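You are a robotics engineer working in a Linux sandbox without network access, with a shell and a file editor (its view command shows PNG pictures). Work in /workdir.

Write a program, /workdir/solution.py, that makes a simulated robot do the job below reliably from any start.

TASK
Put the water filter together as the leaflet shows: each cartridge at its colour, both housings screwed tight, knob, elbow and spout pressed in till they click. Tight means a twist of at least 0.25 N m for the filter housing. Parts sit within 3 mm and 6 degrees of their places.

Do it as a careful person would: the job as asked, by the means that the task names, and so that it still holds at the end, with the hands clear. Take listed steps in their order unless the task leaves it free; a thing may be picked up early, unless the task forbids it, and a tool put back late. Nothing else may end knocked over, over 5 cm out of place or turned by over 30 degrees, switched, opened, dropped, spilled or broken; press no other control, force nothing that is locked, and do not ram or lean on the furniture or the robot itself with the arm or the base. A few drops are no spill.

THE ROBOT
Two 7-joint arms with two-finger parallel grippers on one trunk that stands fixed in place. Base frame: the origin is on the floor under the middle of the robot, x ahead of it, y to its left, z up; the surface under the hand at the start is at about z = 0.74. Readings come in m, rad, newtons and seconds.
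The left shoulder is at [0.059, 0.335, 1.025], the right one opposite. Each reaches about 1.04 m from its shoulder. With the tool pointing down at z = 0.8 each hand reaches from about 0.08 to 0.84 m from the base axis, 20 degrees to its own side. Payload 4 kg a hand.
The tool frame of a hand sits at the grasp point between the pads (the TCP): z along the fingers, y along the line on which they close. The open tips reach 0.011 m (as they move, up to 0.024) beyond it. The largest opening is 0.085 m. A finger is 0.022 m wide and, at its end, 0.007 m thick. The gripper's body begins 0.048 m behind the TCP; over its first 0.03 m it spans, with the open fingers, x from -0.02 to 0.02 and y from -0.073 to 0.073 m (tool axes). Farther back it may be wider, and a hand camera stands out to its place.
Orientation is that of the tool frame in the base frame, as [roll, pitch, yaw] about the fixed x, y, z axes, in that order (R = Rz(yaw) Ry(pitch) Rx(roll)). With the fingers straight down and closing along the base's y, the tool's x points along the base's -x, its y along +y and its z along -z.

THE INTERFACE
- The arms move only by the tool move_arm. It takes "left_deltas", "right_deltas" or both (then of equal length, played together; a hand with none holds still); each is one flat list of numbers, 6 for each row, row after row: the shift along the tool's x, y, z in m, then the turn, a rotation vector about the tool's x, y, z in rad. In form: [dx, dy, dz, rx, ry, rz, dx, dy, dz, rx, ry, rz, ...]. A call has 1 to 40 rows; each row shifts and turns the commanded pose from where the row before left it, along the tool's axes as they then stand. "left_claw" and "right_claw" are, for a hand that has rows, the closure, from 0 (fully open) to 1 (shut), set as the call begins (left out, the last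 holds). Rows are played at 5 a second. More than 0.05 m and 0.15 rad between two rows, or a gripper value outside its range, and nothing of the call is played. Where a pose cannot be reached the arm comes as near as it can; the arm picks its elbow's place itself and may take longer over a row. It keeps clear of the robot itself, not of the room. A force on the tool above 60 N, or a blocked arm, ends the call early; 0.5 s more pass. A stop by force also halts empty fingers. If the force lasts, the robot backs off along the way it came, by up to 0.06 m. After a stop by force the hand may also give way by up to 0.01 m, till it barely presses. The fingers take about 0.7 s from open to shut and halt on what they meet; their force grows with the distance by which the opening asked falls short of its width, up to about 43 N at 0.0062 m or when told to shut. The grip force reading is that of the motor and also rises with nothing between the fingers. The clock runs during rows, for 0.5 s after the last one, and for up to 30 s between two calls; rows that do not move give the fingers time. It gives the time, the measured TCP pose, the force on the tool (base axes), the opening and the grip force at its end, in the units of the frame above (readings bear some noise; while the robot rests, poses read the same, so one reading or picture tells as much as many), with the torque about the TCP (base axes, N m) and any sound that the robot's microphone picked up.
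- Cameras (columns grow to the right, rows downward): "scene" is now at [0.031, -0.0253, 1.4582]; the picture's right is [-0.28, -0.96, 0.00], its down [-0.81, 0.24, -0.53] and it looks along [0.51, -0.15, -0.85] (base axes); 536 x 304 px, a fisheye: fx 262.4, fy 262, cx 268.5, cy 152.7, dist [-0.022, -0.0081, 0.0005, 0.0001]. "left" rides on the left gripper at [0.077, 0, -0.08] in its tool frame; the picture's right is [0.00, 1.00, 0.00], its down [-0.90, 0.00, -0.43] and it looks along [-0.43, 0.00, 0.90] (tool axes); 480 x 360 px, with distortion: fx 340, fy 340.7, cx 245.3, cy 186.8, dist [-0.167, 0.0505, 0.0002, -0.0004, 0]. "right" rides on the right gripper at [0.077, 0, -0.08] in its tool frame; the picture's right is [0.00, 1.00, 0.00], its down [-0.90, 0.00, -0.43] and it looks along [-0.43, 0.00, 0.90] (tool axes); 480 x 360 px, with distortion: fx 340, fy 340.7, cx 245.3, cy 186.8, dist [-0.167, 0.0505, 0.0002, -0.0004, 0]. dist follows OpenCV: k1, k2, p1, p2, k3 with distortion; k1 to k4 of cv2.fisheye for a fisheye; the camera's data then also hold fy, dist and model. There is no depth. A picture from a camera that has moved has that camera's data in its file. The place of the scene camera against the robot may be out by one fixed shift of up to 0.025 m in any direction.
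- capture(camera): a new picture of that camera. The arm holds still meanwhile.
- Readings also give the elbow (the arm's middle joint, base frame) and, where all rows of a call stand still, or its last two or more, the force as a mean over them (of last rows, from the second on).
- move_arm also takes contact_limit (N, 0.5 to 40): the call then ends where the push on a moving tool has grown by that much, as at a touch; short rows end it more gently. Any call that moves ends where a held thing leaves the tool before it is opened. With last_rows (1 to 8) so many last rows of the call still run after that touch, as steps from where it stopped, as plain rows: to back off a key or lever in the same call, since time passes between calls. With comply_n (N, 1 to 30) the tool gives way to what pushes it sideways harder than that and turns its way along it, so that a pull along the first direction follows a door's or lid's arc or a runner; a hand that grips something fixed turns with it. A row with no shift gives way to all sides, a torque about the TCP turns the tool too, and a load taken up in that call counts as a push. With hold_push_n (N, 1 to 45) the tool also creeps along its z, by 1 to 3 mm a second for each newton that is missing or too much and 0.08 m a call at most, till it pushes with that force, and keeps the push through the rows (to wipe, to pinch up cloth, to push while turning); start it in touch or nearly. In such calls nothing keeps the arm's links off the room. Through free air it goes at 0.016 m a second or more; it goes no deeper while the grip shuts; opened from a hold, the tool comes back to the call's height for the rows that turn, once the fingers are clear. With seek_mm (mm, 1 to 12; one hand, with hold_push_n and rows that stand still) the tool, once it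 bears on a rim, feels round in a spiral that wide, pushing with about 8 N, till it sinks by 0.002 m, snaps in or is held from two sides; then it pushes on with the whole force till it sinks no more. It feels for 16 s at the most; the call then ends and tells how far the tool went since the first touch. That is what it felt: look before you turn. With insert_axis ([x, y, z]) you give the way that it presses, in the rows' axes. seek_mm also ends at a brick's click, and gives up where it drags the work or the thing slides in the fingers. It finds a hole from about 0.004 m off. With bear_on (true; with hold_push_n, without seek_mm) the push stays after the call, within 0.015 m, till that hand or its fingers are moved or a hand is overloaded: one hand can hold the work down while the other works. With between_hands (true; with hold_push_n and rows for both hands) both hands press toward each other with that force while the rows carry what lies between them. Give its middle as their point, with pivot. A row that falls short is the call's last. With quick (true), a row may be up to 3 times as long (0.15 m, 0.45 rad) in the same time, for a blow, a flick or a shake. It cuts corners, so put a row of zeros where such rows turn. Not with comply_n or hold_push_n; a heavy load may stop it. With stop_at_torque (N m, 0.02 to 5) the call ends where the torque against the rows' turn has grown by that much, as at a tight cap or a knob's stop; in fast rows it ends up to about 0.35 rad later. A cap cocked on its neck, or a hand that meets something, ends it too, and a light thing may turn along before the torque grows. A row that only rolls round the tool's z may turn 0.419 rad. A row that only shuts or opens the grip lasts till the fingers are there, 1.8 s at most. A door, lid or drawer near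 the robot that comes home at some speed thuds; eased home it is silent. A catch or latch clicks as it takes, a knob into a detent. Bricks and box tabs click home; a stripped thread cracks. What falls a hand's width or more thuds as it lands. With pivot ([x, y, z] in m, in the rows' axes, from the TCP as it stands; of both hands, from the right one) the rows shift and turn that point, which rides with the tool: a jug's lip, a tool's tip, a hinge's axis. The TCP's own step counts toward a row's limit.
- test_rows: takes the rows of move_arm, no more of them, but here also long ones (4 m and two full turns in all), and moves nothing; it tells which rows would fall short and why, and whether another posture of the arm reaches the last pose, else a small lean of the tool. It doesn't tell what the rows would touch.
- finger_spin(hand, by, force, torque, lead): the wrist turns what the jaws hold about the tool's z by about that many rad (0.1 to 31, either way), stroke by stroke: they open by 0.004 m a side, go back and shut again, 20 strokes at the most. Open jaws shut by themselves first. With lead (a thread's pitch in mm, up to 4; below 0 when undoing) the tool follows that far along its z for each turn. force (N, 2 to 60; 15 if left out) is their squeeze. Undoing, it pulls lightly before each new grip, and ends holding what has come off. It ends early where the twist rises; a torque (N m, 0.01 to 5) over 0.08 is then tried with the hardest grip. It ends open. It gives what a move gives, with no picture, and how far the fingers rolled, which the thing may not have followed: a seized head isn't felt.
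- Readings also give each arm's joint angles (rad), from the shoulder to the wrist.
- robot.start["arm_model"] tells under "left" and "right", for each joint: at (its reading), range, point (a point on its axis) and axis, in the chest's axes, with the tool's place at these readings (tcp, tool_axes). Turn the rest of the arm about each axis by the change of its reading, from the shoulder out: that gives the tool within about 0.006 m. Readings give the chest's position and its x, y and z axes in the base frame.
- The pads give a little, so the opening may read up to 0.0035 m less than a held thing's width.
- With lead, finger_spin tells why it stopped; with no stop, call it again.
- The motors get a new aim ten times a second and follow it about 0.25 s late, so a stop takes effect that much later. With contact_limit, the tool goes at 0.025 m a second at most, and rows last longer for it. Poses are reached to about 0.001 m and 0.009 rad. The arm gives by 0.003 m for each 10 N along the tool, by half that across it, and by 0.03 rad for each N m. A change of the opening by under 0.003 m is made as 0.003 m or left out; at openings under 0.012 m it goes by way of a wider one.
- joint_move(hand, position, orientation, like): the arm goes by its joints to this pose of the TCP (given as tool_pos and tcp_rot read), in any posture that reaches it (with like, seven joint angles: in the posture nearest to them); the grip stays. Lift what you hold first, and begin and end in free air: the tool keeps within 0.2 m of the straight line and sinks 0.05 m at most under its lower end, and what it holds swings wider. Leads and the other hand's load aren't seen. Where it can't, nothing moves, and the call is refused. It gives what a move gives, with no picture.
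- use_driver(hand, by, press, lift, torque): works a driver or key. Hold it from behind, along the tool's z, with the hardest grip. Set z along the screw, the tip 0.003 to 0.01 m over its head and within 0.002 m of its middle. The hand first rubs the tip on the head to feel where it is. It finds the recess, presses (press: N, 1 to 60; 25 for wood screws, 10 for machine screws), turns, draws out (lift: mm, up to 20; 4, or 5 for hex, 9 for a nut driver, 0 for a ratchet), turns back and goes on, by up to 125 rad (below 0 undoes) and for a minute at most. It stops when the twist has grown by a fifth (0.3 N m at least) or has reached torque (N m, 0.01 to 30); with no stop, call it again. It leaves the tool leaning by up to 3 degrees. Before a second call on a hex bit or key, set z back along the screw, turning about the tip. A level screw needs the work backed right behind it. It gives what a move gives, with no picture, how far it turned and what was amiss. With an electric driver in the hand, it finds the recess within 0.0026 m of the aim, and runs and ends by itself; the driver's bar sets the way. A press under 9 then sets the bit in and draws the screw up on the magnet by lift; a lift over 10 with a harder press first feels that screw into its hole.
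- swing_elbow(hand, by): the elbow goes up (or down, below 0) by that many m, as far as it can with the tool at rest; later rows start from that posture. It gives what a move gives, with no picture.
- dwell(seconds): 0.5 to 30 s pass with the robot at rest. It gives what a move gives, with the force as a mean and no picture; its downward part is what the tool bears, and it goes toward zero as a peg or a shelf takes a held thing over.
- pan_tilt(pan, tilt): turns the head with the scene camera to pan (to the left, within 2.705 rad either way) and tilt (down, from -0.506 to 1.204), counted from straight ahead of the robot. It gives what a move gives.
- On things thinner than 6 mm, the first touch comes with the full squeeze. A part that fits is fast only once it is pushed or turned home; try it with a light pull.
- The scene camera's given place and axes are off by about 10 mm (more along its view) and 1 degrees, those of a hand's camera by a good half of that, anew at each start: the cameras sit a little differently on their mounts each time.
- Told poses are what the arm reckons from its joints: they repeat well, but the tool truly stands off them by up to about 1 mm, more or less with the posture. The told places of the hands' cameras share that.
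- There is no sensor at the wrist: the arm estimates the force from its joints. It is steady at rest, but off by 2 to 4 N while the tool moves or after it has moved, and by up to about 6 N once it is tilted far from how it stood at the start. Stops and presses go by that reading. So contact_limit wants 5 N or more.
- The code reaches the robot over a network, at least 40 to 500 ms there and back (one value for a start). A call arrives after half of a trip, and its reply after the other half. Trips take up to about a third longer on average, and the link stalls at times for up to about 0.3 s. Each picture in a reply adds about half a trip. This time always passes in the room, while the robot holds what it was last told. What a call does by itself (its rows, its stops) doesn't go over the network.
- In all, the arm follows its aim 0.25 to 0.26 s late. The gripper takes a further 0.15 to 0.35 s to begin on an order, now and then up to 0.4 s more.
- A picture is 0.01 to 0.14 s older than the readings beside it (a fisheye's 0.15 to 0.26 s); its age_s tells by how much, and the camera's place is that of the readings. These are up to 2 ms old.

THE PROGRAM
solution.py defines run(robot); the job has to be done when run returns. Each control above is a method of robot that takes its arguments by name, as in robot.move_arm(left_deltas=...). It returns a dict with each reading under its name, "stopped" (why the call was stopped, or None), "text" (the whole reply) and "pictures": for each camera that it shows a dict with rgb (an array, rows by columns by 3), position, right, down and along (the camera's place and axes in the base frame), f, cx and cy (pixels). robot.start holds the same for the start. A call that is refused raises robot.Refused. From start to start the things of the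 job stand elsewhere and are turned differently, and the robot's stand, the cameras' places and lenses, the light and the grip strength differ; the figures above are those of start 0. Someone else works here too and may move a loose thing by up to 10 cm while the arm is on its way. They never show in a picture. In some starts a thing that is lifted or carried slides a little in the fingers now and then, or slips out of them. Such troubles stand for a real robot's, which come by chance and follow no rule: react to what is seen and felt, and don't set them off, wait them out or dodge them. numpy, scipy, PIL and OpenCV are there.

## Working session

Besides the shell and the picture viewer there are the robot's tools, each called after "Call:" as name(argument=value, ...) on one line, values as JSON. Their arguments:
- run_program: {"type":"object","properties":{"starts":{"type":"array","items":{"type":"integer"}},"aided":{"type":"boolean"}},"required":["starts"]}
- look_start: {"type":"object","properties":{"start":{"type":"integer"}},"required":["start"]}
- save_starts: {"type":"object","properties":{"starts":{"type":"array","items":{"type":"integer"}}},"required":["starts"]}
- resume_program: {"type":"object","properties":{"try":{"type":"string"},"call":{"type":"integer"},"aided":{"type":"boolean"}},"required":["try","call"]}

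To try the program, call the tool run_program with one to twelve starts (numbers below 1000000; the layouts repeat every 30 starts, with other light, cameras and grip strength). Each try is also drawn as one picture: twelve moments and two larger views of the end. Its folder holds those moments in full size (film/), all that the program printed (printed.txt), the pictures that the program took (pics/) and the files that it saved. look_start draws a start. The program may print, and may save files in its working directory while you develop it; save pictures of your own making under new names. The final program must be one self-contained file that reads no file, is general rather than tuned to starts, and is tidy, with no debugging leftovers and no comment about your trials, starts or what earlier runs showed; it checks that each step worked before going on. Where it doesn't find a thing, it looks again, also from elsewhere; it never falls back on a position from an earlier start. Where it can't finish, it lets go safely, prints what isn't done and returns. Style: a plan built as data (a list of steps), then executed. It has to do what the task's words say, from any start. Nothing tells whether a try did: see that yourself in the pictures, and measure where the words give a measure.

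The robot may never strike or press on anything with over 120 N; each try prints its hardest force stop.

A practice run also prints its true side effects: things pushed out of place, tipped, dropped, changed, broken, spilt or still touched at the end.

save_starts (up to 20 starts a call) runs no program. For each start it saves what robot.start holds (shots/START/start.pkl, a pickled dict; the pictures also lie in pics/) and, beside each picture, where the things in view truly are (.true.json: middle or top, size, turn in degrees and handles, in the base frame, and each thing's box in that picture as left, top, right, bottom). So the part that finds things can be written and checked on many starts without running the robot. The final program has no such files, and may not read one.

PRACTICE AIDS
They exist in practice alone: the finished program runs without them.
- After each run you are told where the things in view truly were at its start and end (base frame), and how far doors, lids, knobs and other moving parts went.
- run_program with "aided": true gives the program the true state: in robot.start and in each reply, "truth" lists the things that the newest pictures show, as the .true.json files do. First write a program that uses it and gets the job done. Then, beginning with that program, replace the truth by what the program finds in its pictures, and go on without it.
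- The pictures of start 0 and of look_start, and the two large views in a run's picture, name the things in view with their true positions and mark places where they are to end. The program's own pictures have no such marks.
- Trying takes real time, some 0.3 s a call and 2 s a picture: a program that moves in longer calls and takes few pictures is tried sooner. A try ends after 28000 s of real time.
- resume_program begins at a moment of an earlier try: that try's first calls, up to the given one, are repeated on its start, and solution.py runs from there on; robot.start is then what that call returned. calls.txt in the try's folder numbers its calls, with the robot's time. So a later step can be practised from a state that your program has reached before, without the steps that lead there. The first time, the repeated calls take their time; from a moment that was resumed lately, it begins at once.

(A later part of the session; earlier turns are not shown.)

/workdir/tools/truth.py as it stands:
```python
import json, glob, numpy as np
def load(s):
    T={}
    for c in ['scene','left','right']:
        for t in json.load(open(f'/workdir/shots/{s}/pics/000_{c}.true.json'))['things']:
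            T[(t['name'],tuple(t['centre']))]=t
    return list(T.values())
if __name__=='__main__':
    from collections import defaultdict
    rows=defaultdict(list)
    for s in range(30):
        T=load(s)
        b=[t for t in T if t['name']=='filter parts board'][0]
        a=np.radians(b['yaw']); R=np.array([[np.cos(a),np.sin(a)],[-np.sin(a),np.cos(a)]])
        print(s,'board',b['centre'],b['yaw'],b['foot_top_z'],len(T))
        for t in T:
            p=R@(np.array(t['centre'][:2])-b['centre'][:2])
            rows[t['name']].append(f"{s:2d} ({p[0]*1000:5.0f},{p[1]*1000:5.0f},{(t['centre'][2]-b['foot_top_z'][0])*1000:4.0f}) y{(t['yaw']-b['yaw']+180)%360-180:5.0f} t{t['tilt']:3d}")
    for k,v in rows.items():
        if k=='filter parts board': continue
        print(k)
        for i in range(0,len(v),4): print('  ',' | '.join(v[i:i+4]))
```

View /workdir/v/c.png

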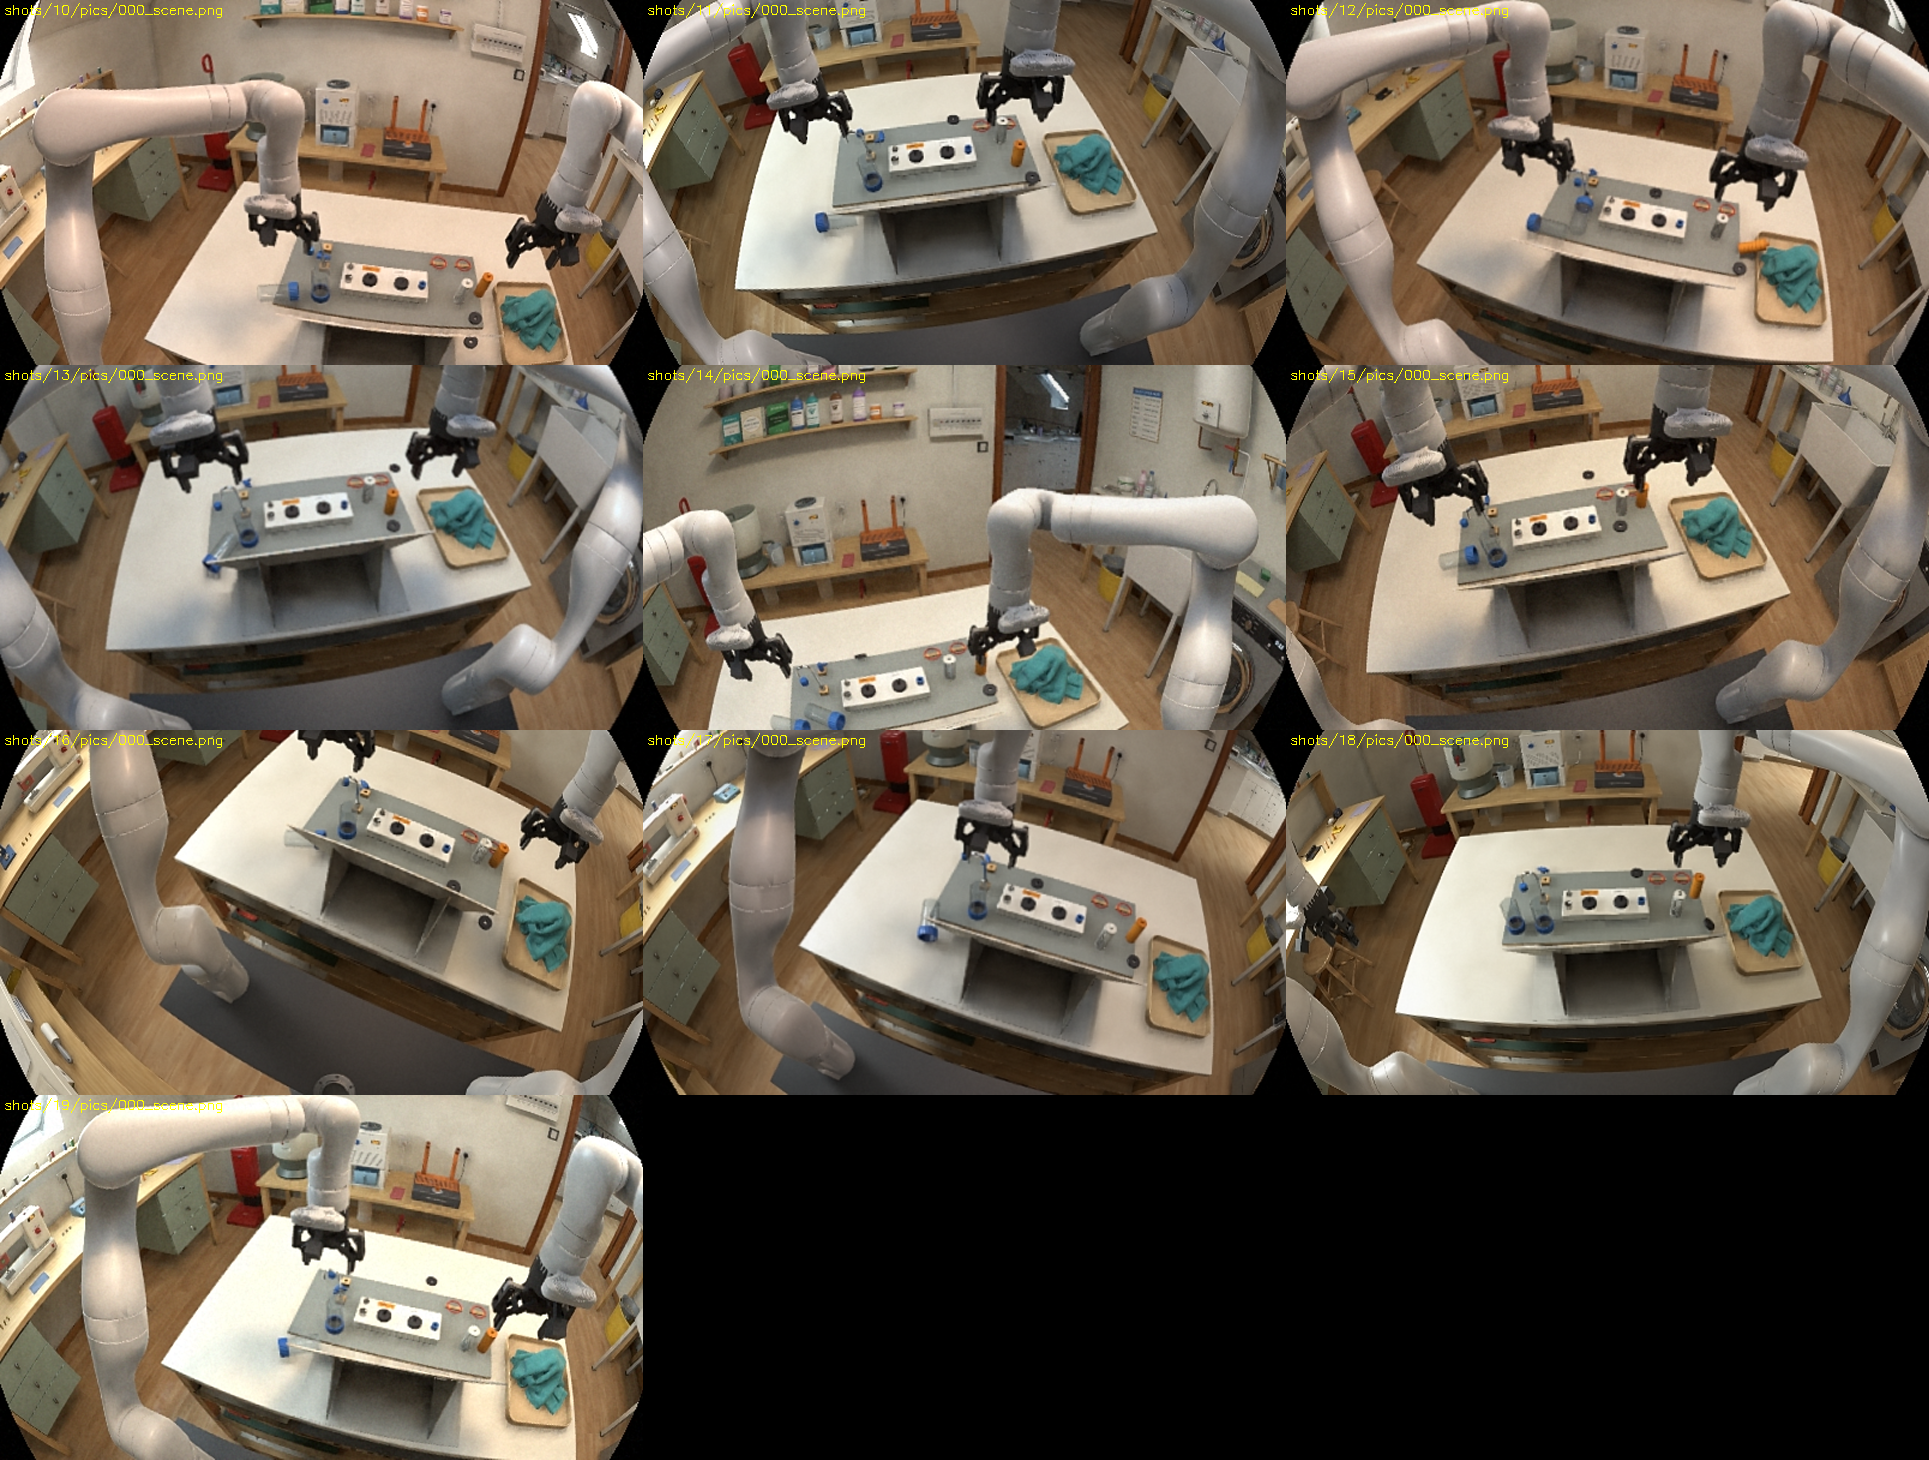

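View /workdir/v/d.png

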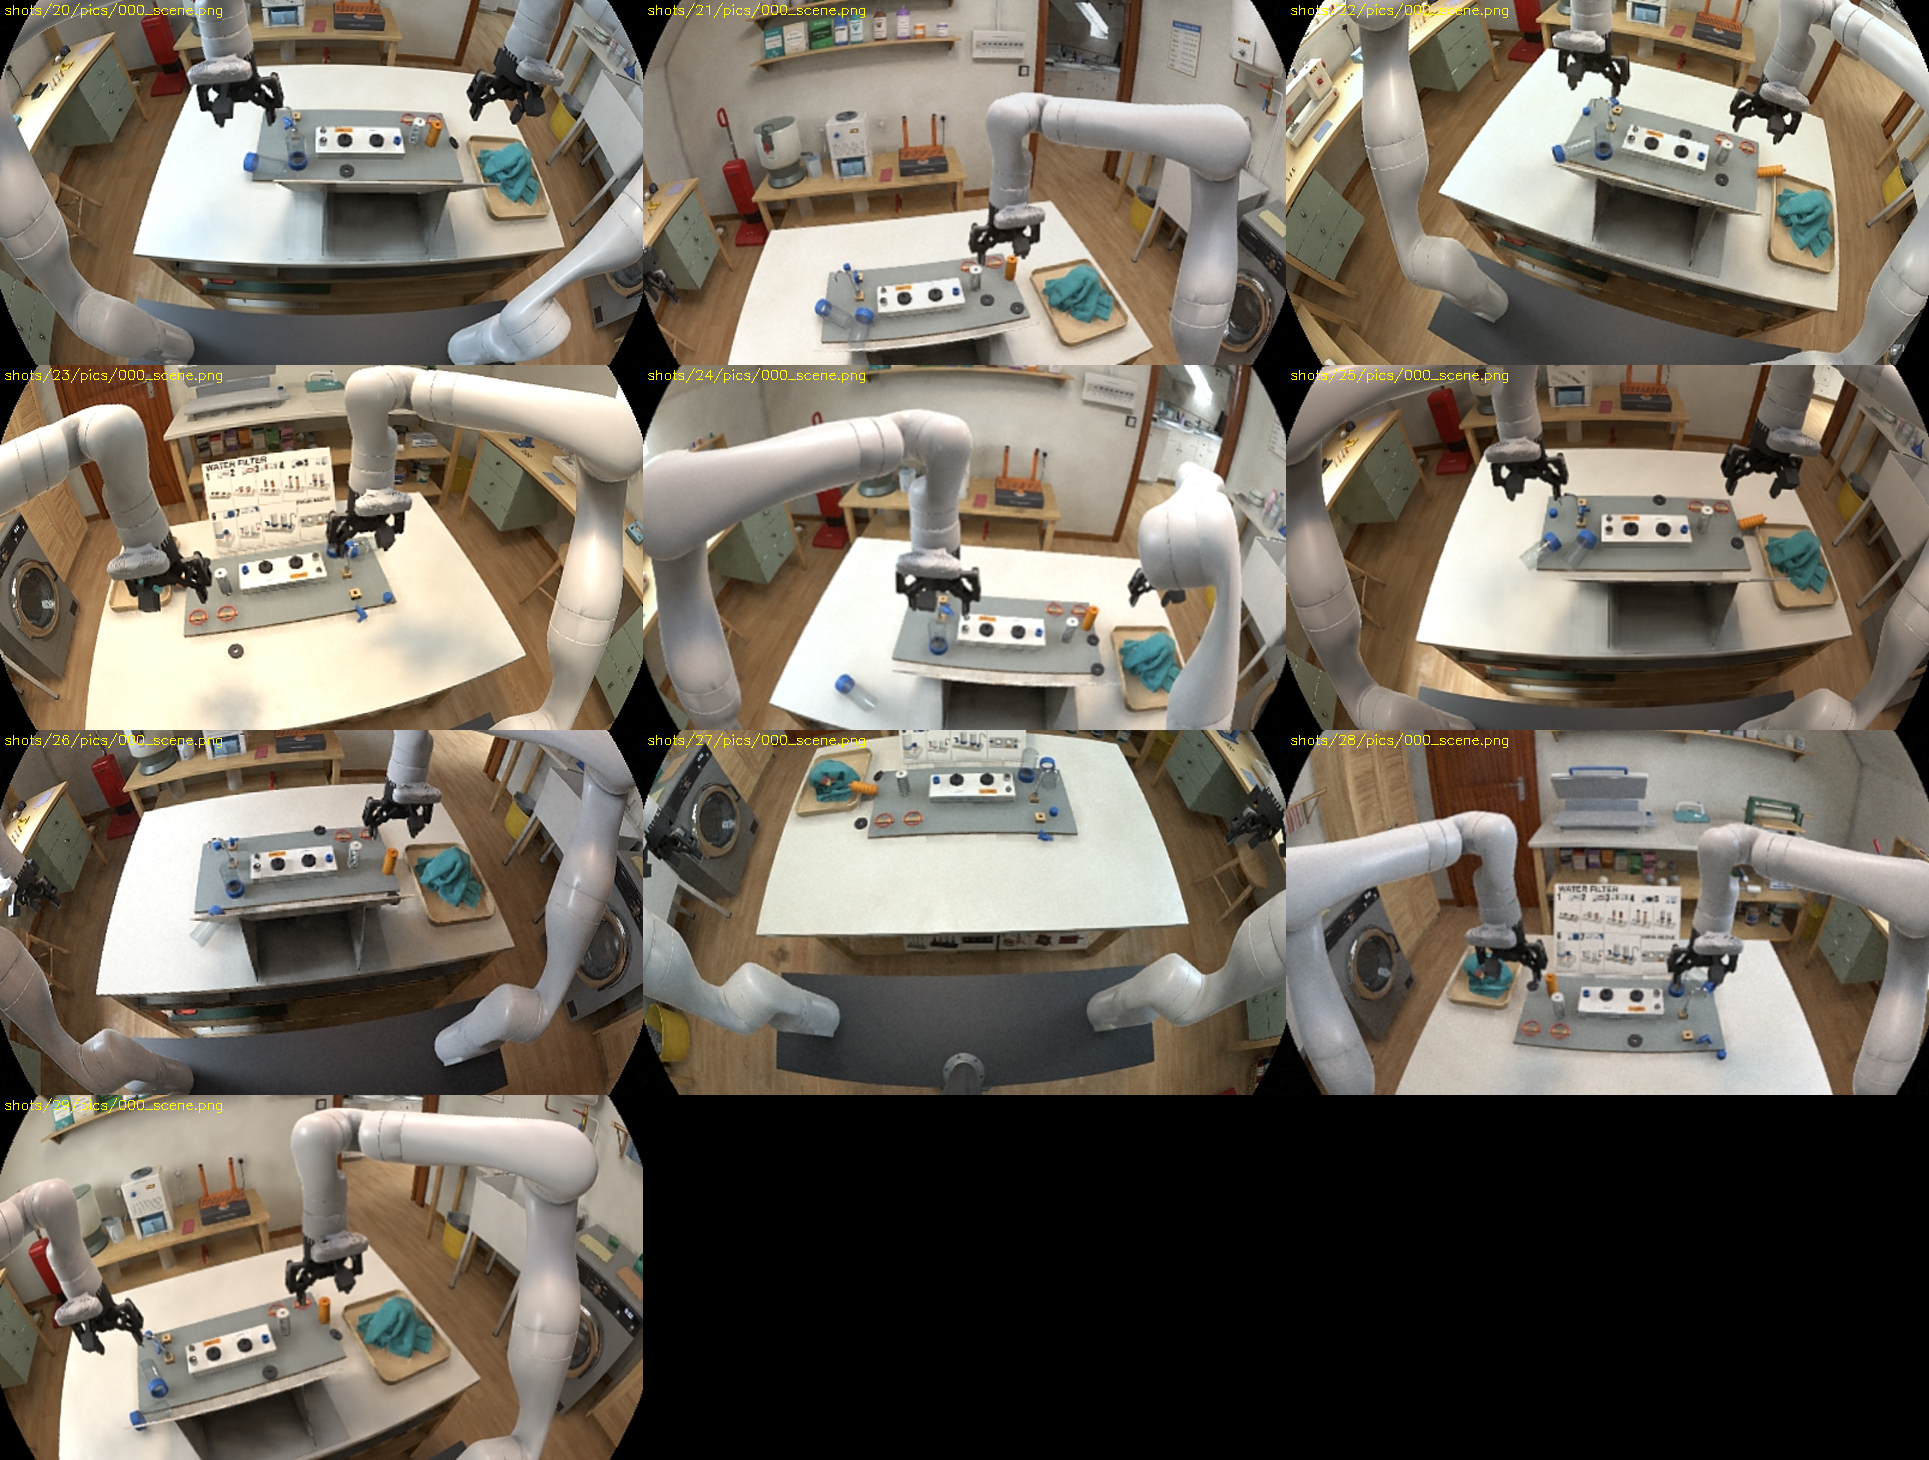

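```bash
cd /workdir; sed -i "s/(t\['yaw'\]-b/(t.get('yaw',0)-b/; s/t\['tilt'\]:3d/t.get('tilt',-1):3d/" tools/truth.py; python3 tools/truth.py; python3 -c "
import sys; sys.path.insert(0,'tools')
from truth import load
seen=set()
for s in range(30):
  for t in load(s):
    if t['name'] not in seen: seen.add(t['name']); print(s,t)
"
```

```text
0 board [0.641, 0.01, 0.754] -90.0 [0.74, 0.768] 13
1 board [0.659, -0.06, 0.754] 90.0 [0.74, 0.768] 15
2 board [0.659, -0.11, 0.754] 90.0 [0.74, 0.768] 16
3 board [0.659, -0.06, 0.754] 90.0 [0.74, 0.768] 16
0 {'name': 'sealing ring', 'centre': [0.551, 0.265, 0.761], 'size': [0.052, 0.051, 0.004], 'yaw': -90.0, 'tilt': 0, 'foot_top_z': [0.759, 0.763]}
0 {'name': 'pleated cartridge', 'centre': [0.636, 0.18, 0.798], 'size': [0.034, 0.034, 0.092], 'yaw': -90.0, 'tilt': 0, 'foot_top_z': [0.752, 0.844]}
0 {'name': 'centring ring', 'centre': [0.715, 0.182, 0.756], 'size': [0.042, 0.041, 0.008], 'yaw': -145.0, 'tilt': 0, 'foot_top_z': [0.752, 0.76]}
0 {'name': 'resin cartridge', 'centre': [0.7, 0.266, 0.798], 'size': [0.034, 0.034, 0.092], 'yaw': 177.0, 'tilt': 0, 'foot_top_z': [0.752, 0.844]}
0 {'name': 'filter housing', 'centre': [0.765, -0.171, 0.777], 'size': [0.053, 0.052, 0.112], 'yaw': 170.0, 'tilt': 91, 'foot_top_z': [0.75, 0.804], 'box': [219, 294, 315, 344]}
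0 {'name': 'swan neck spout', 'centre': [0.626, -0.2, 0.817], 'size': [0.061, 0.018, 0.128], 'yaw': -90.0, 'tilt': 4, 'foot_top_z': [0.751, 0.883], 'box': [207, 216, 277, 297]}
0 {'name': 'inlet elbow', 'centre': [0.571, -0.169, 0.76], 'size': [0.034, 0.018, 0.044], 'yaw': 39.0, 'tilt': 91, 'foot_top_z': [0.748, 0.771], 'box': [252, 165, 300, 195]}
0 {'name': 'valve knob', 'centre': [0.489, -0.262, 0.756], 'size': [0.026, 0.026, 0.02], 'yaw': -42.0, 'tilt': 36, 'foot_top_z': [0.737, 0.774], 'box': [167, 76, 198, 109]}
0 {'name': 'filter base', 'centre': [0.661, 0.01, 0.784], 'size': [0.25, 0.1, 0.064], 'yaw': -90.0, 'tilt': 0, 'foot_top_z': [0.752, 0.816], 'box': [313, 206, 503, 293]}
0 {'name': 'filter parts board', 'centre': [0.641, 0.01, 0.754], 'size': [0.6, 0.28, 0.028], 'yaw': -90.0, 'tilt': 0, 'foot_top_z': [0.74, 0.768], 'box': [156, 102, 502, 315]}
1 {'name': 'water filter leaflet', 'centre': [0.394, -0.06, 0.873], 'size': [0.42, 0.193, 0.265], 'yaw': 90.0, 'tilt': 0, 'foot_top_z': [0.74, 1.005], 'box': [269, -14, 503, 134]}
1 {'name': 'teal t-shirt', 'centre': [0.543, -0.529, 0.776], 'corners': [[0.643, -0.458, 0.747], [0.594, -0.427, 0.748], [0.425, -0.576, 0.752], [0.508, -0.628, 0.746]], 'top_z': 0.855, 'own_corners': [[0.539, -0.449, 0.745], [0.547, -0.522, 0.745], [0.445, -0.578, 0.745], [0.62, -0.474, 0.745]], 'lies_open': 0.21, 'neck': [0.52, -0.613, 0.749], 'box': [-13, 72, 152, 247]}
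1 {'name': 'ironing tray', 'centre': [0.534, -0.525, 0.755], 'size': [0.3, 0.23, 0.03], 'yaw': 180.0, 'tilt': 0, 'foot_top_z': [0.74, 0.77], 'box': [-12, 33, 169, 268]}Traceback (most recent call last):
  File "/workdir/tools/truth.py", line 13, in <module>
    b=[t for t in T if t['name']=='filter parts board'][0]
      ~~~~~~~~~~~~~~~~~~~~~~~~~~~~~~~~~~~~~~~~~~~~~~~~~^^^
IndexError: list index out of range
```

```bash
cd /workdir; python3 - <<'E'
import re
s=open('tools/truth.py').read()
s=s.replace("        b=[t for t in T if t['name']=='filter parts board'][0]\n","        b=[t for t in T if t['name']=='filter base']\n        if not b: print(s,'none',[t['name'] for t in T]); continue\n        b=b[0]; b['foot_top_z']=[0.74]\n")
open('tools/truth.py','w').write(s)
E
python3 tools/truth.py
```

```text
0 board [0.661, 0.01, 0.784] -90.0 [0.74] 13
1 board [0.639, -0.06, 0.784] 90.0 [0.74] 15
2 board [0.639, -0.11, 0.784] 90.0 [0.74] 16
3 board [0.639, -0.06, 0.784] 90.0 [0.74] 16
4 board [0.639, -0.06, 0.784] 90.0 [0.74] 15
5 board [0.639, -0.06, 0.784] 90.0 [0.74] 16
6 board [0.639, 0.09, 0.784] 90.0 [0.74] 16
7 board [0.639, 0.04, 0.784] 90.0 [0.74] 16
8 none ['sealing ring', 'pleated cartridge', 'centring ring', 'sealing ring', 'resin cartridge', 'centring ring', 'filter housing', 'filter housing', 'swan neck spout', 'inlet elbow', 'valve knob']
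9 board [0.639, -0.01, 0.784] 90.0 [0.74] 16
10 board [0.639, -0.06, 0.784] 90.0 [0.74] 16
11 board [0.639, -0.01, 0.784] 90.0 [0.74] 14
12 board [0.639, 0.09, 0.784] 90.0 [0.74] 15
13 board [0.639, -0.06, 0.784] 90.0 [0.74] 16
14 board [0.639, -0.01, 0.784] 90.0 [0.74] 16
15 board [0.639, -0.01, 0.784] 90.0 [0.74] 15
16 board [0.639, 0.09, 0.784] 90.0 [0.74] 16
17 board [0.639, -0.01, 0.784] 90.0 [0.74] 16
18 board [0.639, -0.01, 0.784] 90.0 [0.74] 15
19 board [0.639, -0.01, 0.784] 90.0 [0.74] 15
20 board [0.639, -0.11, 0.784] 90.0 [0.74] 15
21 board [0.639, -0.01, 0.784] 90.0 [0.74] 16
22 board [0.639, 0.04, 0.784] 90.0 [0.74] 16
23 board [0.711, -0.04, 0.784] -90.0 [0.74] 13
24 board [0.639, -0.06, 0.784] 90.0 [0.74] 16
25 board [0.639, -0.11, 0.784] 90.0 [0.74] 15
26 board [0.639, -0.01, 0.784] 90.0 [0.74] 16
27 none ['sealing ring', 'pleated cartridge', 'centring ring', 'sealing ring', 'resin cartridge', 'centring ring', 'filter housing', 'filter housing', 'swan neck spout', 'inlet elbow', 'valve knob']
28 board [0.661, 0.01, 0.784] -90.0 [0.74] 14
29 board [0.639, -0.01, 0.784] 90.0 [0.74] 16
sealing ring
    0 ( -255, -110,  21) y    0 t  0 |  0 ( -170, -110,  21) y    0 t  0 |  1 ( -255, -110,  21) y    0 t  0 |  1 ( -170, -110,  21) y    0 t  0
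    2 ( -255, -110,  21) y    0 t  0 |  2 ( -170, -110,  21) y    0 t  0 |  3 ( -255, -110,  21) y    0 t  0 |  3 ( -170, -110,  21) y    0 t  0
    4 ( -255, -110,  21) y    0 t  0 |  4 ( -170, -110,  21) y    0 t  0 |  5 ( -255, -110,  21) y    0 t  0 |  5 ( -170, -110,  21) y    0 t  0
    6 ( -255, -110,  21) y    0 t  0 |  6 ( -170, -110,  21) y    0 t  0 |  7 ( -255, -110,  21) y    0 t  0 |  7 ( -170, -110,  21) y    0 t  0
    9 ( -255, -110,  21) y    0 t  0 |  9 ( -170, -110,  21) y    0 t  0 | 10 ( -255, -110,  21) y    0 t  0 | 10 ( -170, -110,  21) y    0 t  0
   11 ( -255, -110,  21) y    0 t  0 | 11 ( -170, -110,  21) y    0 t  0 | 12 ( -255, -110,  21) y    0 t  0 | 12 ( -170, -110,  21) y    0 t  0
   13 ( -255, -110,  21) y    0 t  0 | 13 ( -170, -110,  21) y    0 t  0 | 14 ( -255, -110,  21) y    0 t  0 | 14 ( -170, -110,  21) y    0 t  0
   15 ( -255, -110,  21) y    0 t  0 | 15 ( -170, -110,  21) y    0 t  0 | 16 ( -255, -110,  21) y    0 t  0 | 16 ( -170, -110,  21) y    0 t  0
   17 ( -255, -110,  21) y    0 t  0 | 17 ( -170, -110,  21) y    0 t  0 | 18 ( -255, -110,  21) y    0 t  0 | 18 ( -170, -110,  21) y    0 t  0
   19 ( -255, -110,  21) y    0 t  0 | 19 ( -170, -110,  21) y    0 t  0 | 20 ( -255, -110,  21) y    0 t  0 | 20 ( -170, -110,  21) y    0 t  0
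   21 ( -255, -110,  21) y    0 t  0 | 21 ( -170, -110,  21) y    0 t  0 | 22 ( -255, -110,  21) y    0 t  0 | 22 ( -170, -110,  21) y    0 t  0
   23 ( -255, -110,  21) y    0 t  0 | 23 ( -170, -110,  21) y    0 t  0 | 24 ( -255, -110,  21) y    0 t  0 | 24 ( -170, -110,  21) y    0 t  0
   25 ( -255, -110,  21) y    0 t  0 | 25 ( -170, -110,  21) y    0 t  0 | 26 ( -255, -110,  21) y    0 t  0 | 26 ( -170, -110,  21) y    0 t  0
   28 ( -255, -110,  21) y    0 t  0 | 28 ( -170, -110,  21) y    0 t  0 | 29 ( -255, -110,  21) y    0 t  0 | 29 ( -170, -110,  21) y    0 t  0
pleated cartridge
    0 ( -170,  -25,  58) y    0 t  0 |  1 ( -191,  -46,  58) y -125 t  0 |  2 ( -233,   18,  58) y    3 t  0 |  3 ( -197,   -1,  58) y  -88 t  0
    4 ( -168,   -7,  58) y   93 t  0 |  5 ( -197,   20,  58) y    9 t  0 |  6 ( -170,  -25,  58) y    0 t  0 |  7 ( -217,  -34,  58) y   29 t  0
    9 ( -198,  -34,  58) y   31 t  0 | 10 ( -228,   25,  58) y  -91 t  0 | 11 ( -217,  -48,  58) y  -56 t  0 | 12 ( -221,   -4,  58) y  -46 t  0
   13 ( -189,  -35,  58) y  119 t  0 | 14 ( -198,  -11,  58) y -155 t  0 | 15 ( -203,  -33,  58) y -178 t  0 | 16 ( -207,  -37,  58) y   -9 t  0
   17 ( -187,   47,  58) y  -37 t  0 | 18 ( -208,   29,  58) y  148 t  0 | 19 ( -212,   33,  58) y  -85 t  0 | 20 ( -170,  -25,  58) y    0 t  0
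   21 ( -170,  -25,  58) y    0 t  0 | 22 ( -170,  -25,  58) y    0 t  0 | 23 ( -170,  -25,  58) y    0 t  0 | 24 ( -196,   -0,  58) y   70 t  0
   25 ( -170,  -25,  58) y    0 t  0 | 26 ( -181,    8,  58) y   15 t  0 | 28 ( -179,  -44,  58) y  100 t  0 | 29 ( -170,  -25,  58) y    0 t  0
centring ring
    0 ( -172,   54,  16) y  -55 t  0 |  0 ( -251, -191,   4) y -110 t  0 |  1 (  -46,   87,  16) y  -12 t  0 |  1 ( -226, -185,   4) y  -90 t  0
    2 ( -245,  102,  16) y  -33 t  0 |  2 ( -100, -112,  16) y -112 t  0 |  3 ( -204,  106,  16) y -115 t  0 |  3 ( -131, -228,   4) y    9 t  0
    4 ( -276,  137,  10) y    0 t 19 |  4 ( -101,  102,  16) y  -71 t  0 |  5 ( -232,  104,  16) y  104 t  0 |  5 (   33, -103,  16) y -150 t  0
    6 ( -307,  140,   4) y  -67 t  0 |  6 ( -285, -205,   4) y  136 t  0 |  7 ( -208, -196,   4) y  -64 t  0 |  7 (  -32, -112,  16) y -140 t  0
    9 ( -297,  141,   4) y  141 t  0 |  9 (  -68, -131,  16) y   53 t  0 | 10 ( -274,   91,  16) y   -6 t  0 | 10 ( -259,  163,   4) y    1 t  0
   11 (  -85, -159,  16) y  -52 t  0 | 11 ( -274,  113,  16) y  100 t  0 | 12 ( -299,  100,  16) y   21 t  0 | 12 (  -16, -127,  16) y -163 t  0
   13 ( -332, -183,   4) y   13 t  0 | 13 ( -238,   82,  16) y -167 t  0 | 14 ( -291,   77,  16) y   96 t  0 | 14 (   60, -162,  15) y  -46 t 36
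   15 ( -185,   25,  16) y  -84 t  0 | 15 ( -139, -233,   4) y   42 t  0 | 16 ( -280,  154,   4) y  136 t  0 | 16 ( -161,   99,  16) y  -62 t  0
   17 ( -295,   72,  16) y   83 t  0 | 17 (   38, -111,  16) y -117 t  0 | 18 ( -108, -144,  16) y -180 t  0 | 18 ( -303,   77,  15) y  161 t 33
   19 ( -335, -180,   4) y   19 t  0 | 19 (  -90, -224,   4) y   63 t  0 | 20 ( -303,  -20,  15) y -174 t 33 | 20 (   41,   94,  16) y  -79 t  0
   21 ( -270,   85,  16) y  -71 t  0 | 21 ( -193,   35,  16) y   84 t  0 | 22 ( -183,   44,  16) y   79 t  0 | 22 (  -46,  -92,  16) y -176 t  0
   23 ( -154, -222,   4) y   30 t  0 | 23 ( -245,  105,  16) y   84 t  0 | 24 ( -281,  112,  16) y  175 t  0 | 24 ( -284,    5,  16) y  104 t  0
   25 ( -275,   30,  16) y -169 t  0 | 25 (  -53, -140,  16) y  117 t  0 | 26 ( -273,  144,   4) y   39 t  0 | 26 (  -99, -151,  16) y  138 t  0
   28 ( -289,   62,  16) y   84 t  0 | 28 (   42, -127,  16) y  -88 t  0 | 29 ( -303,   42,  15) y  137 t 35 | 29 (  -88,   98,  16) y  163 t  0
resin cartridge
    0 ( -256,   39,  58) y  -93 t  0 |  1 ( -337,   49,  43) y   74 t 66 |  2 ( -296,  -23,  58) y    4 t  0 |  3 ( -337,  -41,  41) y   75 t 61
    4 ( -242,   -2,  58) y    2 t  0 |  5 ( -258,   -2,  58) y   72 t  0 |  6 ( -223,  -50,  58) y  -10 t  0 |  7 ( -291,   -8,  58) y -177 t  0
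    9 ( -261,    2,  58) y  -21 t  0 | 10 ( -298,   -4,  58) y  -74 t  0 | 11 ( -243,   50,  58) y   38 t  0 | 12 ( -336,   32,  41) y  -79 t 59
   13 ( -243,   23,  58) y -162 t  0 | 14 ( -291,   -0,  58) y -125 t  0 | 15 ( -270,  -50,  58) y  170 t  0 | 16 ( -264,  -52,  58) y -167 t  0
   17 ( -283,   -9,  58) y   43 t  0 | 18 ( -283,  -42,  58) y   40 t  0 | 19 ( -268,   26,  58) y  111 t  0 | 20 ( -223,  -17,  58) y  -25 t  0
   21 ( -288,  -43,  58) y    0 t  0 | 22 ( -337,  -24,  41) y -139 t 55 | 23 ( -336,   28,  41) y -116 t 60 | 24 ( -271,  -50,  58) y   90 t  0
   25 ( -337,  -34,  42) y  -21 t 65 | 26 ( -280,   46,  58) y  -22 t  0 | 28 ( -214,   33,  58) y  141 t  0 | 29 ( -294,  -25,  58) y -107 t  0
filter housing
    0 (  181,  104,  37) y -100 t 91 |  0 (  265,   75,  37) y  -33 t 91 |  1 (  175,   65,  68) y    0 t  0 |  1 (  282,  136,  33) y  126 t 99
    2 (  188,   36,  37) y  113 t 91 |  2 (  266,  129,  35) y   22 t 81 |  3 (  175,   65,  68) y    0 t  0 |  3 (  260,   65,  68) y    0 t  0
    4 (  188,   43,  37) y   -5 t 91 |  4 (  286,   77,  36) y  -47 t 90 |  5 (  175,   65,  68) y    0 t  0 |  5 (  289,  153,  32) y  -45 t 84
    6 (  175,   65,  68) y    0 t  0 |  6 (  256,  100,  37) y   82 t 91 |  7 (  174,   34,  37) y  -30 t 91 |  7 (  264,  234,  26) y  -71 t 91
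    9 (  175,   74,  37) y  173 t 91 |  9 (  294,   56,  37) y   -7 t 91 | 10 (  175,   65,  68) y    0 t  0 | 10 (  287,   97,  36) y  106 t 92
   11 (  175,   65,  68) y    0 t  0 | 11 (  275,  177,  26) y  -98 t 91 | 12 (  178,   47,  37) y -175 t 91 | 12 (  255,  113,  37) y  -93 t 91
   13 (  175,   65,  68) y    0 t  0 | 13 (  250,  107,  36) y  -35 t 90 | 14 (  185,   71,  37) y   59 t 91 | 14 (  290,   94,  36) y   71 t 93
   15 (  175,   65,  68) y    0 t  0 | 15 (  290,   53,  36) y   91 t 93 | 16 (  175,   65,  68) y    0 t  0 | 16 (  266,  150,  29) y  113 t 95
   17 (  175,   65,  68) y    0 t  0 | 17 (  284,  147,  33) y   17 t 83 | 18 (  175,   65,  68) y    0 t  0 | 18 (  260,   65,  68) y    0 t  0
   19 (  175,   65,  68) y    0 t  0 | 19 (  244,  163,  27) y  114 t 89 | 20 (  175,   65,  68) y    0 t  0 | 20 (  259,   91,  37) y -105 t 91
   21 (  175,   98,  38) y  166 t 90 | 21 (  256,   42,  37) y -125 t 91 | 22 (  175,   65,  68) y    0 t  0 | 22 (  260,   97,  37) y  -45 t 91
   23 (  175,   65,  68) y    0 t  0 | 23 (  263,   48,  37) y   99 t 92 | 24 (  175,   65,  68) y    0 t  0 | 24 (  359,  259,  26) y -115 t 91
   25 (  186,   79,  37) y  150 t 91 | 25 (  290,   82,  37) y  136 t 93 | 26 (  175,   65,  68) y    0 t  0 | 26 (  248,  182,  25) y  146 t 91
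   28 (  175,   65,  68) y    0 t  0 | 28 (  258,  101,  37) y -142 t 92 | 29 (  236,   28,  37) y   19 t 91 | 29 (  253,  142,  29) y  -79 t 87
swan neck spout
    0 (  210,  -35,  77) y    0 t  4 |  1 (  210,  -35,  77) y    0 t  4 |  2 (  210,  -35,  77) y    0 t  4 |  3 (  210,  -35,  77) y    0 t  4
    4 (  210,  -35,  77) y    0 t  4 |  5 (  210,  -35,  77) y    0 t  4 |  6 (  210,  -35,  77) y    0 t  4 |  7 (  210,  -35,  77) y    0 t  4
    9 (  210,  -35,  77) y    0 t  4 | 10 (  210,  -35,  77) y    0 t  4 | 11 (  210,  -35,  77) y    0 t  4 | 12 (  210,  -35,  77) y    0 t  4
   13 (  210,  -35,  77) y    0 t  4 | 14 (  210,  -35,  77) y    0 t  4 | 15 (  210,  -35,  77) y    0 t  4 | 16 (  210,  -35,  77) y    0 t  4
   17 (  210,  -35,  77) y    0 t  4 | 18 (  210,  -35,  77) y    0 t  4 | 19 (  210,  -35,  77) y    0 t  4 | 20 (  210,  -35,  77) y    0 t  4
   21 (  210,  -35,  77) y    0 t  4 | 22 (  210,  -35,  77) y    0 t  4 | 23 (  210,  -35,  77) y    0 t  4 | 24 (  210,  -35,  77) y    0 t  4
   25 (  210,  -35,  77) y    0 t  4 | 26 (  210,  -35,  77) y    0 t  4 | 28 (  210,  -35,  77) y    0 t  4 | 29 (  210,  -35,  77) y    0 t  4
inlet elbow
    0 (  179,  -90,  20) y  129 t 91 |  1 (  196, -170,  14) y  108 t 83 |  2 (  173, -162,  17) y   29 t104 |  3 (  220, -152,  15) y   -8 t 91
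    4 (  182, -115,  36) y    0 t  0 |  5 (  180,  -78,  20) y  150 t 91 |  6 (  168,  -82,  20) y  -91 t 91 |  7 (  181, -131,  20) y  -81 t 91
    9 (  220,  -86,  20) y   65 t 91 | 10 (  194,  -83,  20) y   90 t 91 | 11 (  160, -117,  20) y -172 t 91 | 12 (  216, -168,  12) y -133 t 69
   13 (  175, -186,   8) y   37 t 91 | 14 (  182, -115,  36) y    0 t  0 | 15 (  222, -192,   8) y -179 t 91 | 16 (  214, -152,  20) y -127 t 91
   17 (  221, -150,  20) y -151 t 91 | 18 (  210, -177,  12) y -111 t 91 | 19 (  199,  -74,  20) y  -14 t 91 | 20 (  220,  -89,  20) y -138 t 91
   21 (  192, -102,  36) y   93 t  6 | 22 (  221, -155,  20) y -116 t 91 | 23 (  184, -176,  12) y   27 t108 | 24 (  164,  -79,  20) y   60 t 91
   25 (  181,  -77,  20) y   -8 t 91 | 26 (  182, -115,  36) y    0 t  0 | 28 (  237, -135,  20) y  120 t 91 | 29 (  223,  -92,  20) y -140 t 91
valve knob
    0 (  272, -172,  16) y   48 t 36 |  2 (  258, -137,  22) y  -87 t  0 |  3 (  281, -124,  22) y  116 t  0 |  4 (  217, -184,  10) y    7 t  0
    5 (  265, -136,  22) y -121 t  0 |  6 (  275, -184,  10) y  -89 t  0 |  7 (  263, -145,  22) y  179 t  0 |  9 (  287, -137,  22) y -152 t  0
   10 (  242,  -91,  22) y  -38 t  0 | 11 (  226, -146,  22) y -121 t  0 | 12 (  240, -100,  22) y  -31 t  0 | 13 (  274,  -84,  22) y  -32 t  0
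   14 (  252,  -79,  22) y  -78 t  0 | 15 (  287,  -95,  22) y   31 t  0 | 16 (  270, -137,  22) y  -77 t  0 | 17 (  287, -139,  22) y  -15 t  0
   19 (  243, -136,  22) y  -77 t  0 | 20 (  278, -139,  22) y   29 t  0 | 21 (  237, -178,  10) y   17 t  0 | 22 (  286,  -80,  22) y   -5 t  0
   23 (  275, -148,  22) y  123 t  0 | 24 (  228, -141,  22) y   80 t  0 | 25 (  274,  -74,  22) y -157 t  0 | 26 (  244, -129,  22) y   27 t  0
   28 (  285, -179,  10) y  124 t  0 | 29 (  253, -150,  22) y  176 t  0
filter base
    0 (    0,    0,  44) y    0 t  0 |  1 (    0,    0,  44) y    0 t  0 |  2 (    0,    0,  44) y    0 t  0 |  3 (    0,    0,  44) y    0 t  0
    4 (    0,    0,  44) y    0 t  0 |  5 (    0,    0,  44) y    0 t  0 |  6 (    0,    0,  44) y    0 t  0 |  7 (    0,    0,  44) y    0 t  0
    9 (    0,    0,  44) y    0 t  0 | 10 (    0,    0,  44) y    0 t  0 | 11 (    0,    0,  44) y    0 t  0 | 12 (    0,    0,  44) y    0 t  0
   13 (    0,    0,  44) y    0 t  0 | 14 (    0,    0,  44) y    0 t  0 | 15 (    0,    0,  44) y    0 t  0 | 16 (    0,    0,  44) y    0 t  0
   17 (    0,    0,  44) y    0 t  0 | 18 (    0,    0,  44) y    0 t  0 | 19 (    0,    0,  44) y    0 t  0 | 20 (    0,    0,  44) y    0 t  0
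   21 (    0,    0,  44) y    0 t  0 | 22 (    0,    0,  44) y    0 t  0 | 23 (    0,    0,  44) y    0 t  0 | 24 (    0,    0,  44) y    0 t  0
   25 (    0,    0,  44) y    0 t  0 | 26 (    0,    0,  44) y    0 t  0 | 28 (    0,    0,  44) y    0 t  0 | 29 (    0,    0,  44) y    0 t  0
water filter leaflet
    1 (   -0,  245, 133) y    0 t  0 |  2 (   -0,  245, 133) y    0 t  0 |  3 (   -0,  245, 133) y    0 t  0 |  4 (    9,  256, 133) y    0 t  0
    5 (   -7,  243, 133) y   -1 t  0 |  6 (  -17,  250, 133) y    0 t  0 |  7 (   -4,  241, 133) y    1 t  0 |  9 (   -8,  259, 133) y    0 t  0
   10 (   -2,  238, 133) y    0 t  0 | 11 (   -3,  253, 133) y    0 t  0 | 12 (    3,  259, 133) y    0 t  0 | 13 (   -0,  245, 133) y    0 t  0
   14 (   -4,  244, 133) y    0 t  0 | 15 (  -15,  249, 133) y   -1 t  0 | 16 (   -0,  245, 133) y    0 t  0 | 17 (   -0,  245, 133) y    0 t  0
   18 (  -16,  241, 133) y    2 t  0 | 19 (   -9,  247, 133) y    2 t  0 | 20 (  -23,  249, 133) y   -1 t  0 | 21 (   -0,  245, 133) y    0 t  0
   22 (  -12,  246, 133) y    2 t  0 | 24 (   -0,  245, 133) y    0 t  0 | 25 (  -23,  250, 133) y   -1 t  0 | 26 (   -5,  259, 133) y    0 t  0
   29 (   -0,  245, 133) y    0 t  0
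teal t-shirt
    1 ( -469,   96,  36) y  -90 t -1 |  2 ( -468,   96,  36) y  -90 t -1 |  3 ( -469,   96,  36) y  -90 t -1 |  4 ( -468,   96,  36) y  -90 t -1
    5 ( -468,   96,  36) y  -90 t -1 |  6 ( -468,   96,  36) y  -90 t -1 |  7 ( -468,   96,  36) y  -90 t -1 |  9 ( -468,   96,  36) y  -90 t -1
   10 ( -468,   96,  36) y  -90 t -1 | 12 ( -469,   96,  36) y  -90 t -1 | 13 ( -468,   96,  36) y  -90 t -1 | 14 ( -468,   96,  36) y  -90 t -1
   15 ( -468,   96,  36) y  -90 t -1 | 16 ( -468,   96,  36) y  -90 t -1 | 17 ( -468,   96,  36) y  -90 t -1 | 18 ( -468,   96,  36) y  -90 t -1
   19 ( -468,   96,  36) y  -90 t -1 | 20 ( -468,   96,  36) y  -90 t -1 | 21 ( -468,   96,  36) y  -90 t -1 | 22 ( -469,   96,  36) y  -90 t -1
   24 ( -468,   96,  36) y  -90 t -1 | 25 ( -469,   96,  36) y  -90 t -1 | 26 ( -468,   96,  36) y  -90 t -1 | 28 ( -468,   95,  36) y   90 t -1
   29 ( -468,   96,  36) y  -90 t -1
ironing tray
    1 ( -465,  105,  15) y   90 t  0 |  2 ( -465,  105,  15) y   90 t  0 |  3 ( -466,  105,  15) y   90 t  0 |  4 ( -465,  105,  15) y   90 t  0
    5 ( -465,  105,  15) y   90 t  0 |  6 ( -465,  105,  15) y   90 t  0 |  7 ( -465,  105,  15) y   90 t  0 |  9 ( -465,  105,  15) y   90 t  0
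   10 ( -465,  105,  15) y   90 t  0 | 13 ( -465,  105,  15) y   90 t  0 | 14 ( -465,  105,  15) y   90 t  0 | 16 ( -465,  105,  15) y   90 t  0
   17 ( -465,  105,  15) y   90 t  0 | 18 ( -465,  105,  15) y   90 t  0 | 20 ( -465,  105,  15) y   90 t  0 | 21 ( -465,  105,  15) y   90 t  0
   22 ( -465,  105,  15) y   90 t  0 | 24 ( -465,  105,  15) y   90 t  0 | 26 ( -465,  105,  15) y   90 t  0 | 29 ( -465,  105,  15) y   90 t  0
```

```bash
cd /workdir; mkdir -p dev; cat > dev/xlib.py <<'E'
import numpy as np, pickle, time
from scipy.spatial.transform import Rotation as Rot
def rpy(r): return Rot.from_euler('xyz', r).as_matrix()
def unit(v): v=np.asarray(v,float); return v/np.linalg.norm(v)
def frame(z,x):
    z=unit(z); x=np.asarray(x,float); x=unit(x-z*(x@z)); return np.column_stack([x,np.cross(z,x),z])
def down(yaw): return frame([0,0,-1],[-np.cos(yaw),-np.sin(yaw),0])
class X:
    def __init__(s,robot):
        s.r=robot; s.last=robot.start; s.shots=[]
    def pose(s,h): return np.array(s.last[h+'_tool_pos']), rpy(s.last[h+'_tcp_rot'])
    def call(s,name,**k):
        t=time.time(); r=getattr(s.r,name)(**k)
        if 'left_tool_pos' in r: s.last=r
        print('>>',name,{a:b for a,b in k.items() if 'deltas' not in a},'real %.1f'%(time.time()-t),'t',r.get('t'),'stopped',r.get('stopped'),list(r.get('pictures',{})))
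        return r
    def rows(s,h,p,R,step=0.04,turn=0.14,n=None):
        p0,R0=s.pose(h); p=np.asarray(p,float)
        rv=Rot.from_matrix(R0.T@R).as_rotvec()
        n=n or max(1,int(np.ceil(max(np.linalg.norm(p-p0)/step,np.linalg.norm(rv)/turn))))
        out=[]
        for i in range(n):
            Ri=R0@Rot.from_rotvec(rv*i/n).as_matrix()
            out+=list(Ri.T@(p-p0)/n)+list(rv/n)
        return [float(v) for v in out]
    def go(s,h,p,R=None,step=0.04,still=0,claw=None,**k):
        if R is None: R=s.pose(h)[1]
        if claw is not None: k[h+'_claw']=claw
        r=s.call('move_arm',**{h+'_deltas':s.rows(h,p,R,step)+[0.]*6*still},**k)
        p1,R1=s.pose(h)
        print('   err mm',np.round((p1-p)*1000,1),'deg',np.round(np.degrees(Rot.from_matrix(R.T@R1).as_rotvec()),2),'F',r[h+'_wrist_force'],'w',r[h+'_gripper_width'])
        return r
    def jm(s,h,p,R,**k):
        return s.call('joint_move',hand=h,position=[float(v) for v in p],orientation=[float(v) for v in Rot.from_matrix(R).as_euler('xyz')],**k)
    def shot(s,h):
        r=s.call('capture',camera=h); s.shots.append((h,r)); return r
    def save(s): pickle.dump(s.shots,open('shots.pkl','wb'))
def look(target,dist,direction,xhint):
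    "tool pose whose camera looks along direction at target"
    C=frame(direction,xhint); a=np.arctan2(0.43,0.9)
    R=C@Rot.from_rotvec([0,a,0]).as_matrix()
    return np.asarray(target)-unit(direction)*dist-R@[0.077,0,-0.08],R
E
cat > dev/e1.py <<'E'
def run(robot):
    x=X(robot)
    import os; print(os.getcwd(), os.listdir('.'), [a for a in dir(robot) if a[0]!='_'])
    print(robot.start.get('truth'))
    r=x.go('left',[0.5,0.45,1.05]); print(r['text']); print(r.keys())
    for tgt,d in [([0.85,0.01,0.88],0.33),([0.87,0.13,0.94],0.2),([0.87,0.0,0.94],0.2),([0.87,-0.12,0.94],0.2),([0.84,0.13,0.84],0.2),([0.84,0.01,0.84],0.2),([0.84,-0.11,0.84],0.2)]:
        p,R=look(tgt,d,[1,0,-0.55],[0,0,1])
        print(p)
        try:
            if d>0.3: r=x.jm('right',p,R); print(r['text'])
            else: x.go('right',p,R)
        except robot.Refused as e: print('refused',e)
        r=x.shot('right')
    print(r['text'],r.keys())
    print(robot.test_rows(right_deltas=[0,0,1.0,0,0,0]))
    x.save()
E
cat dev/xlib.py dev/e1.py > solution.py
```

```text
(no output)
```

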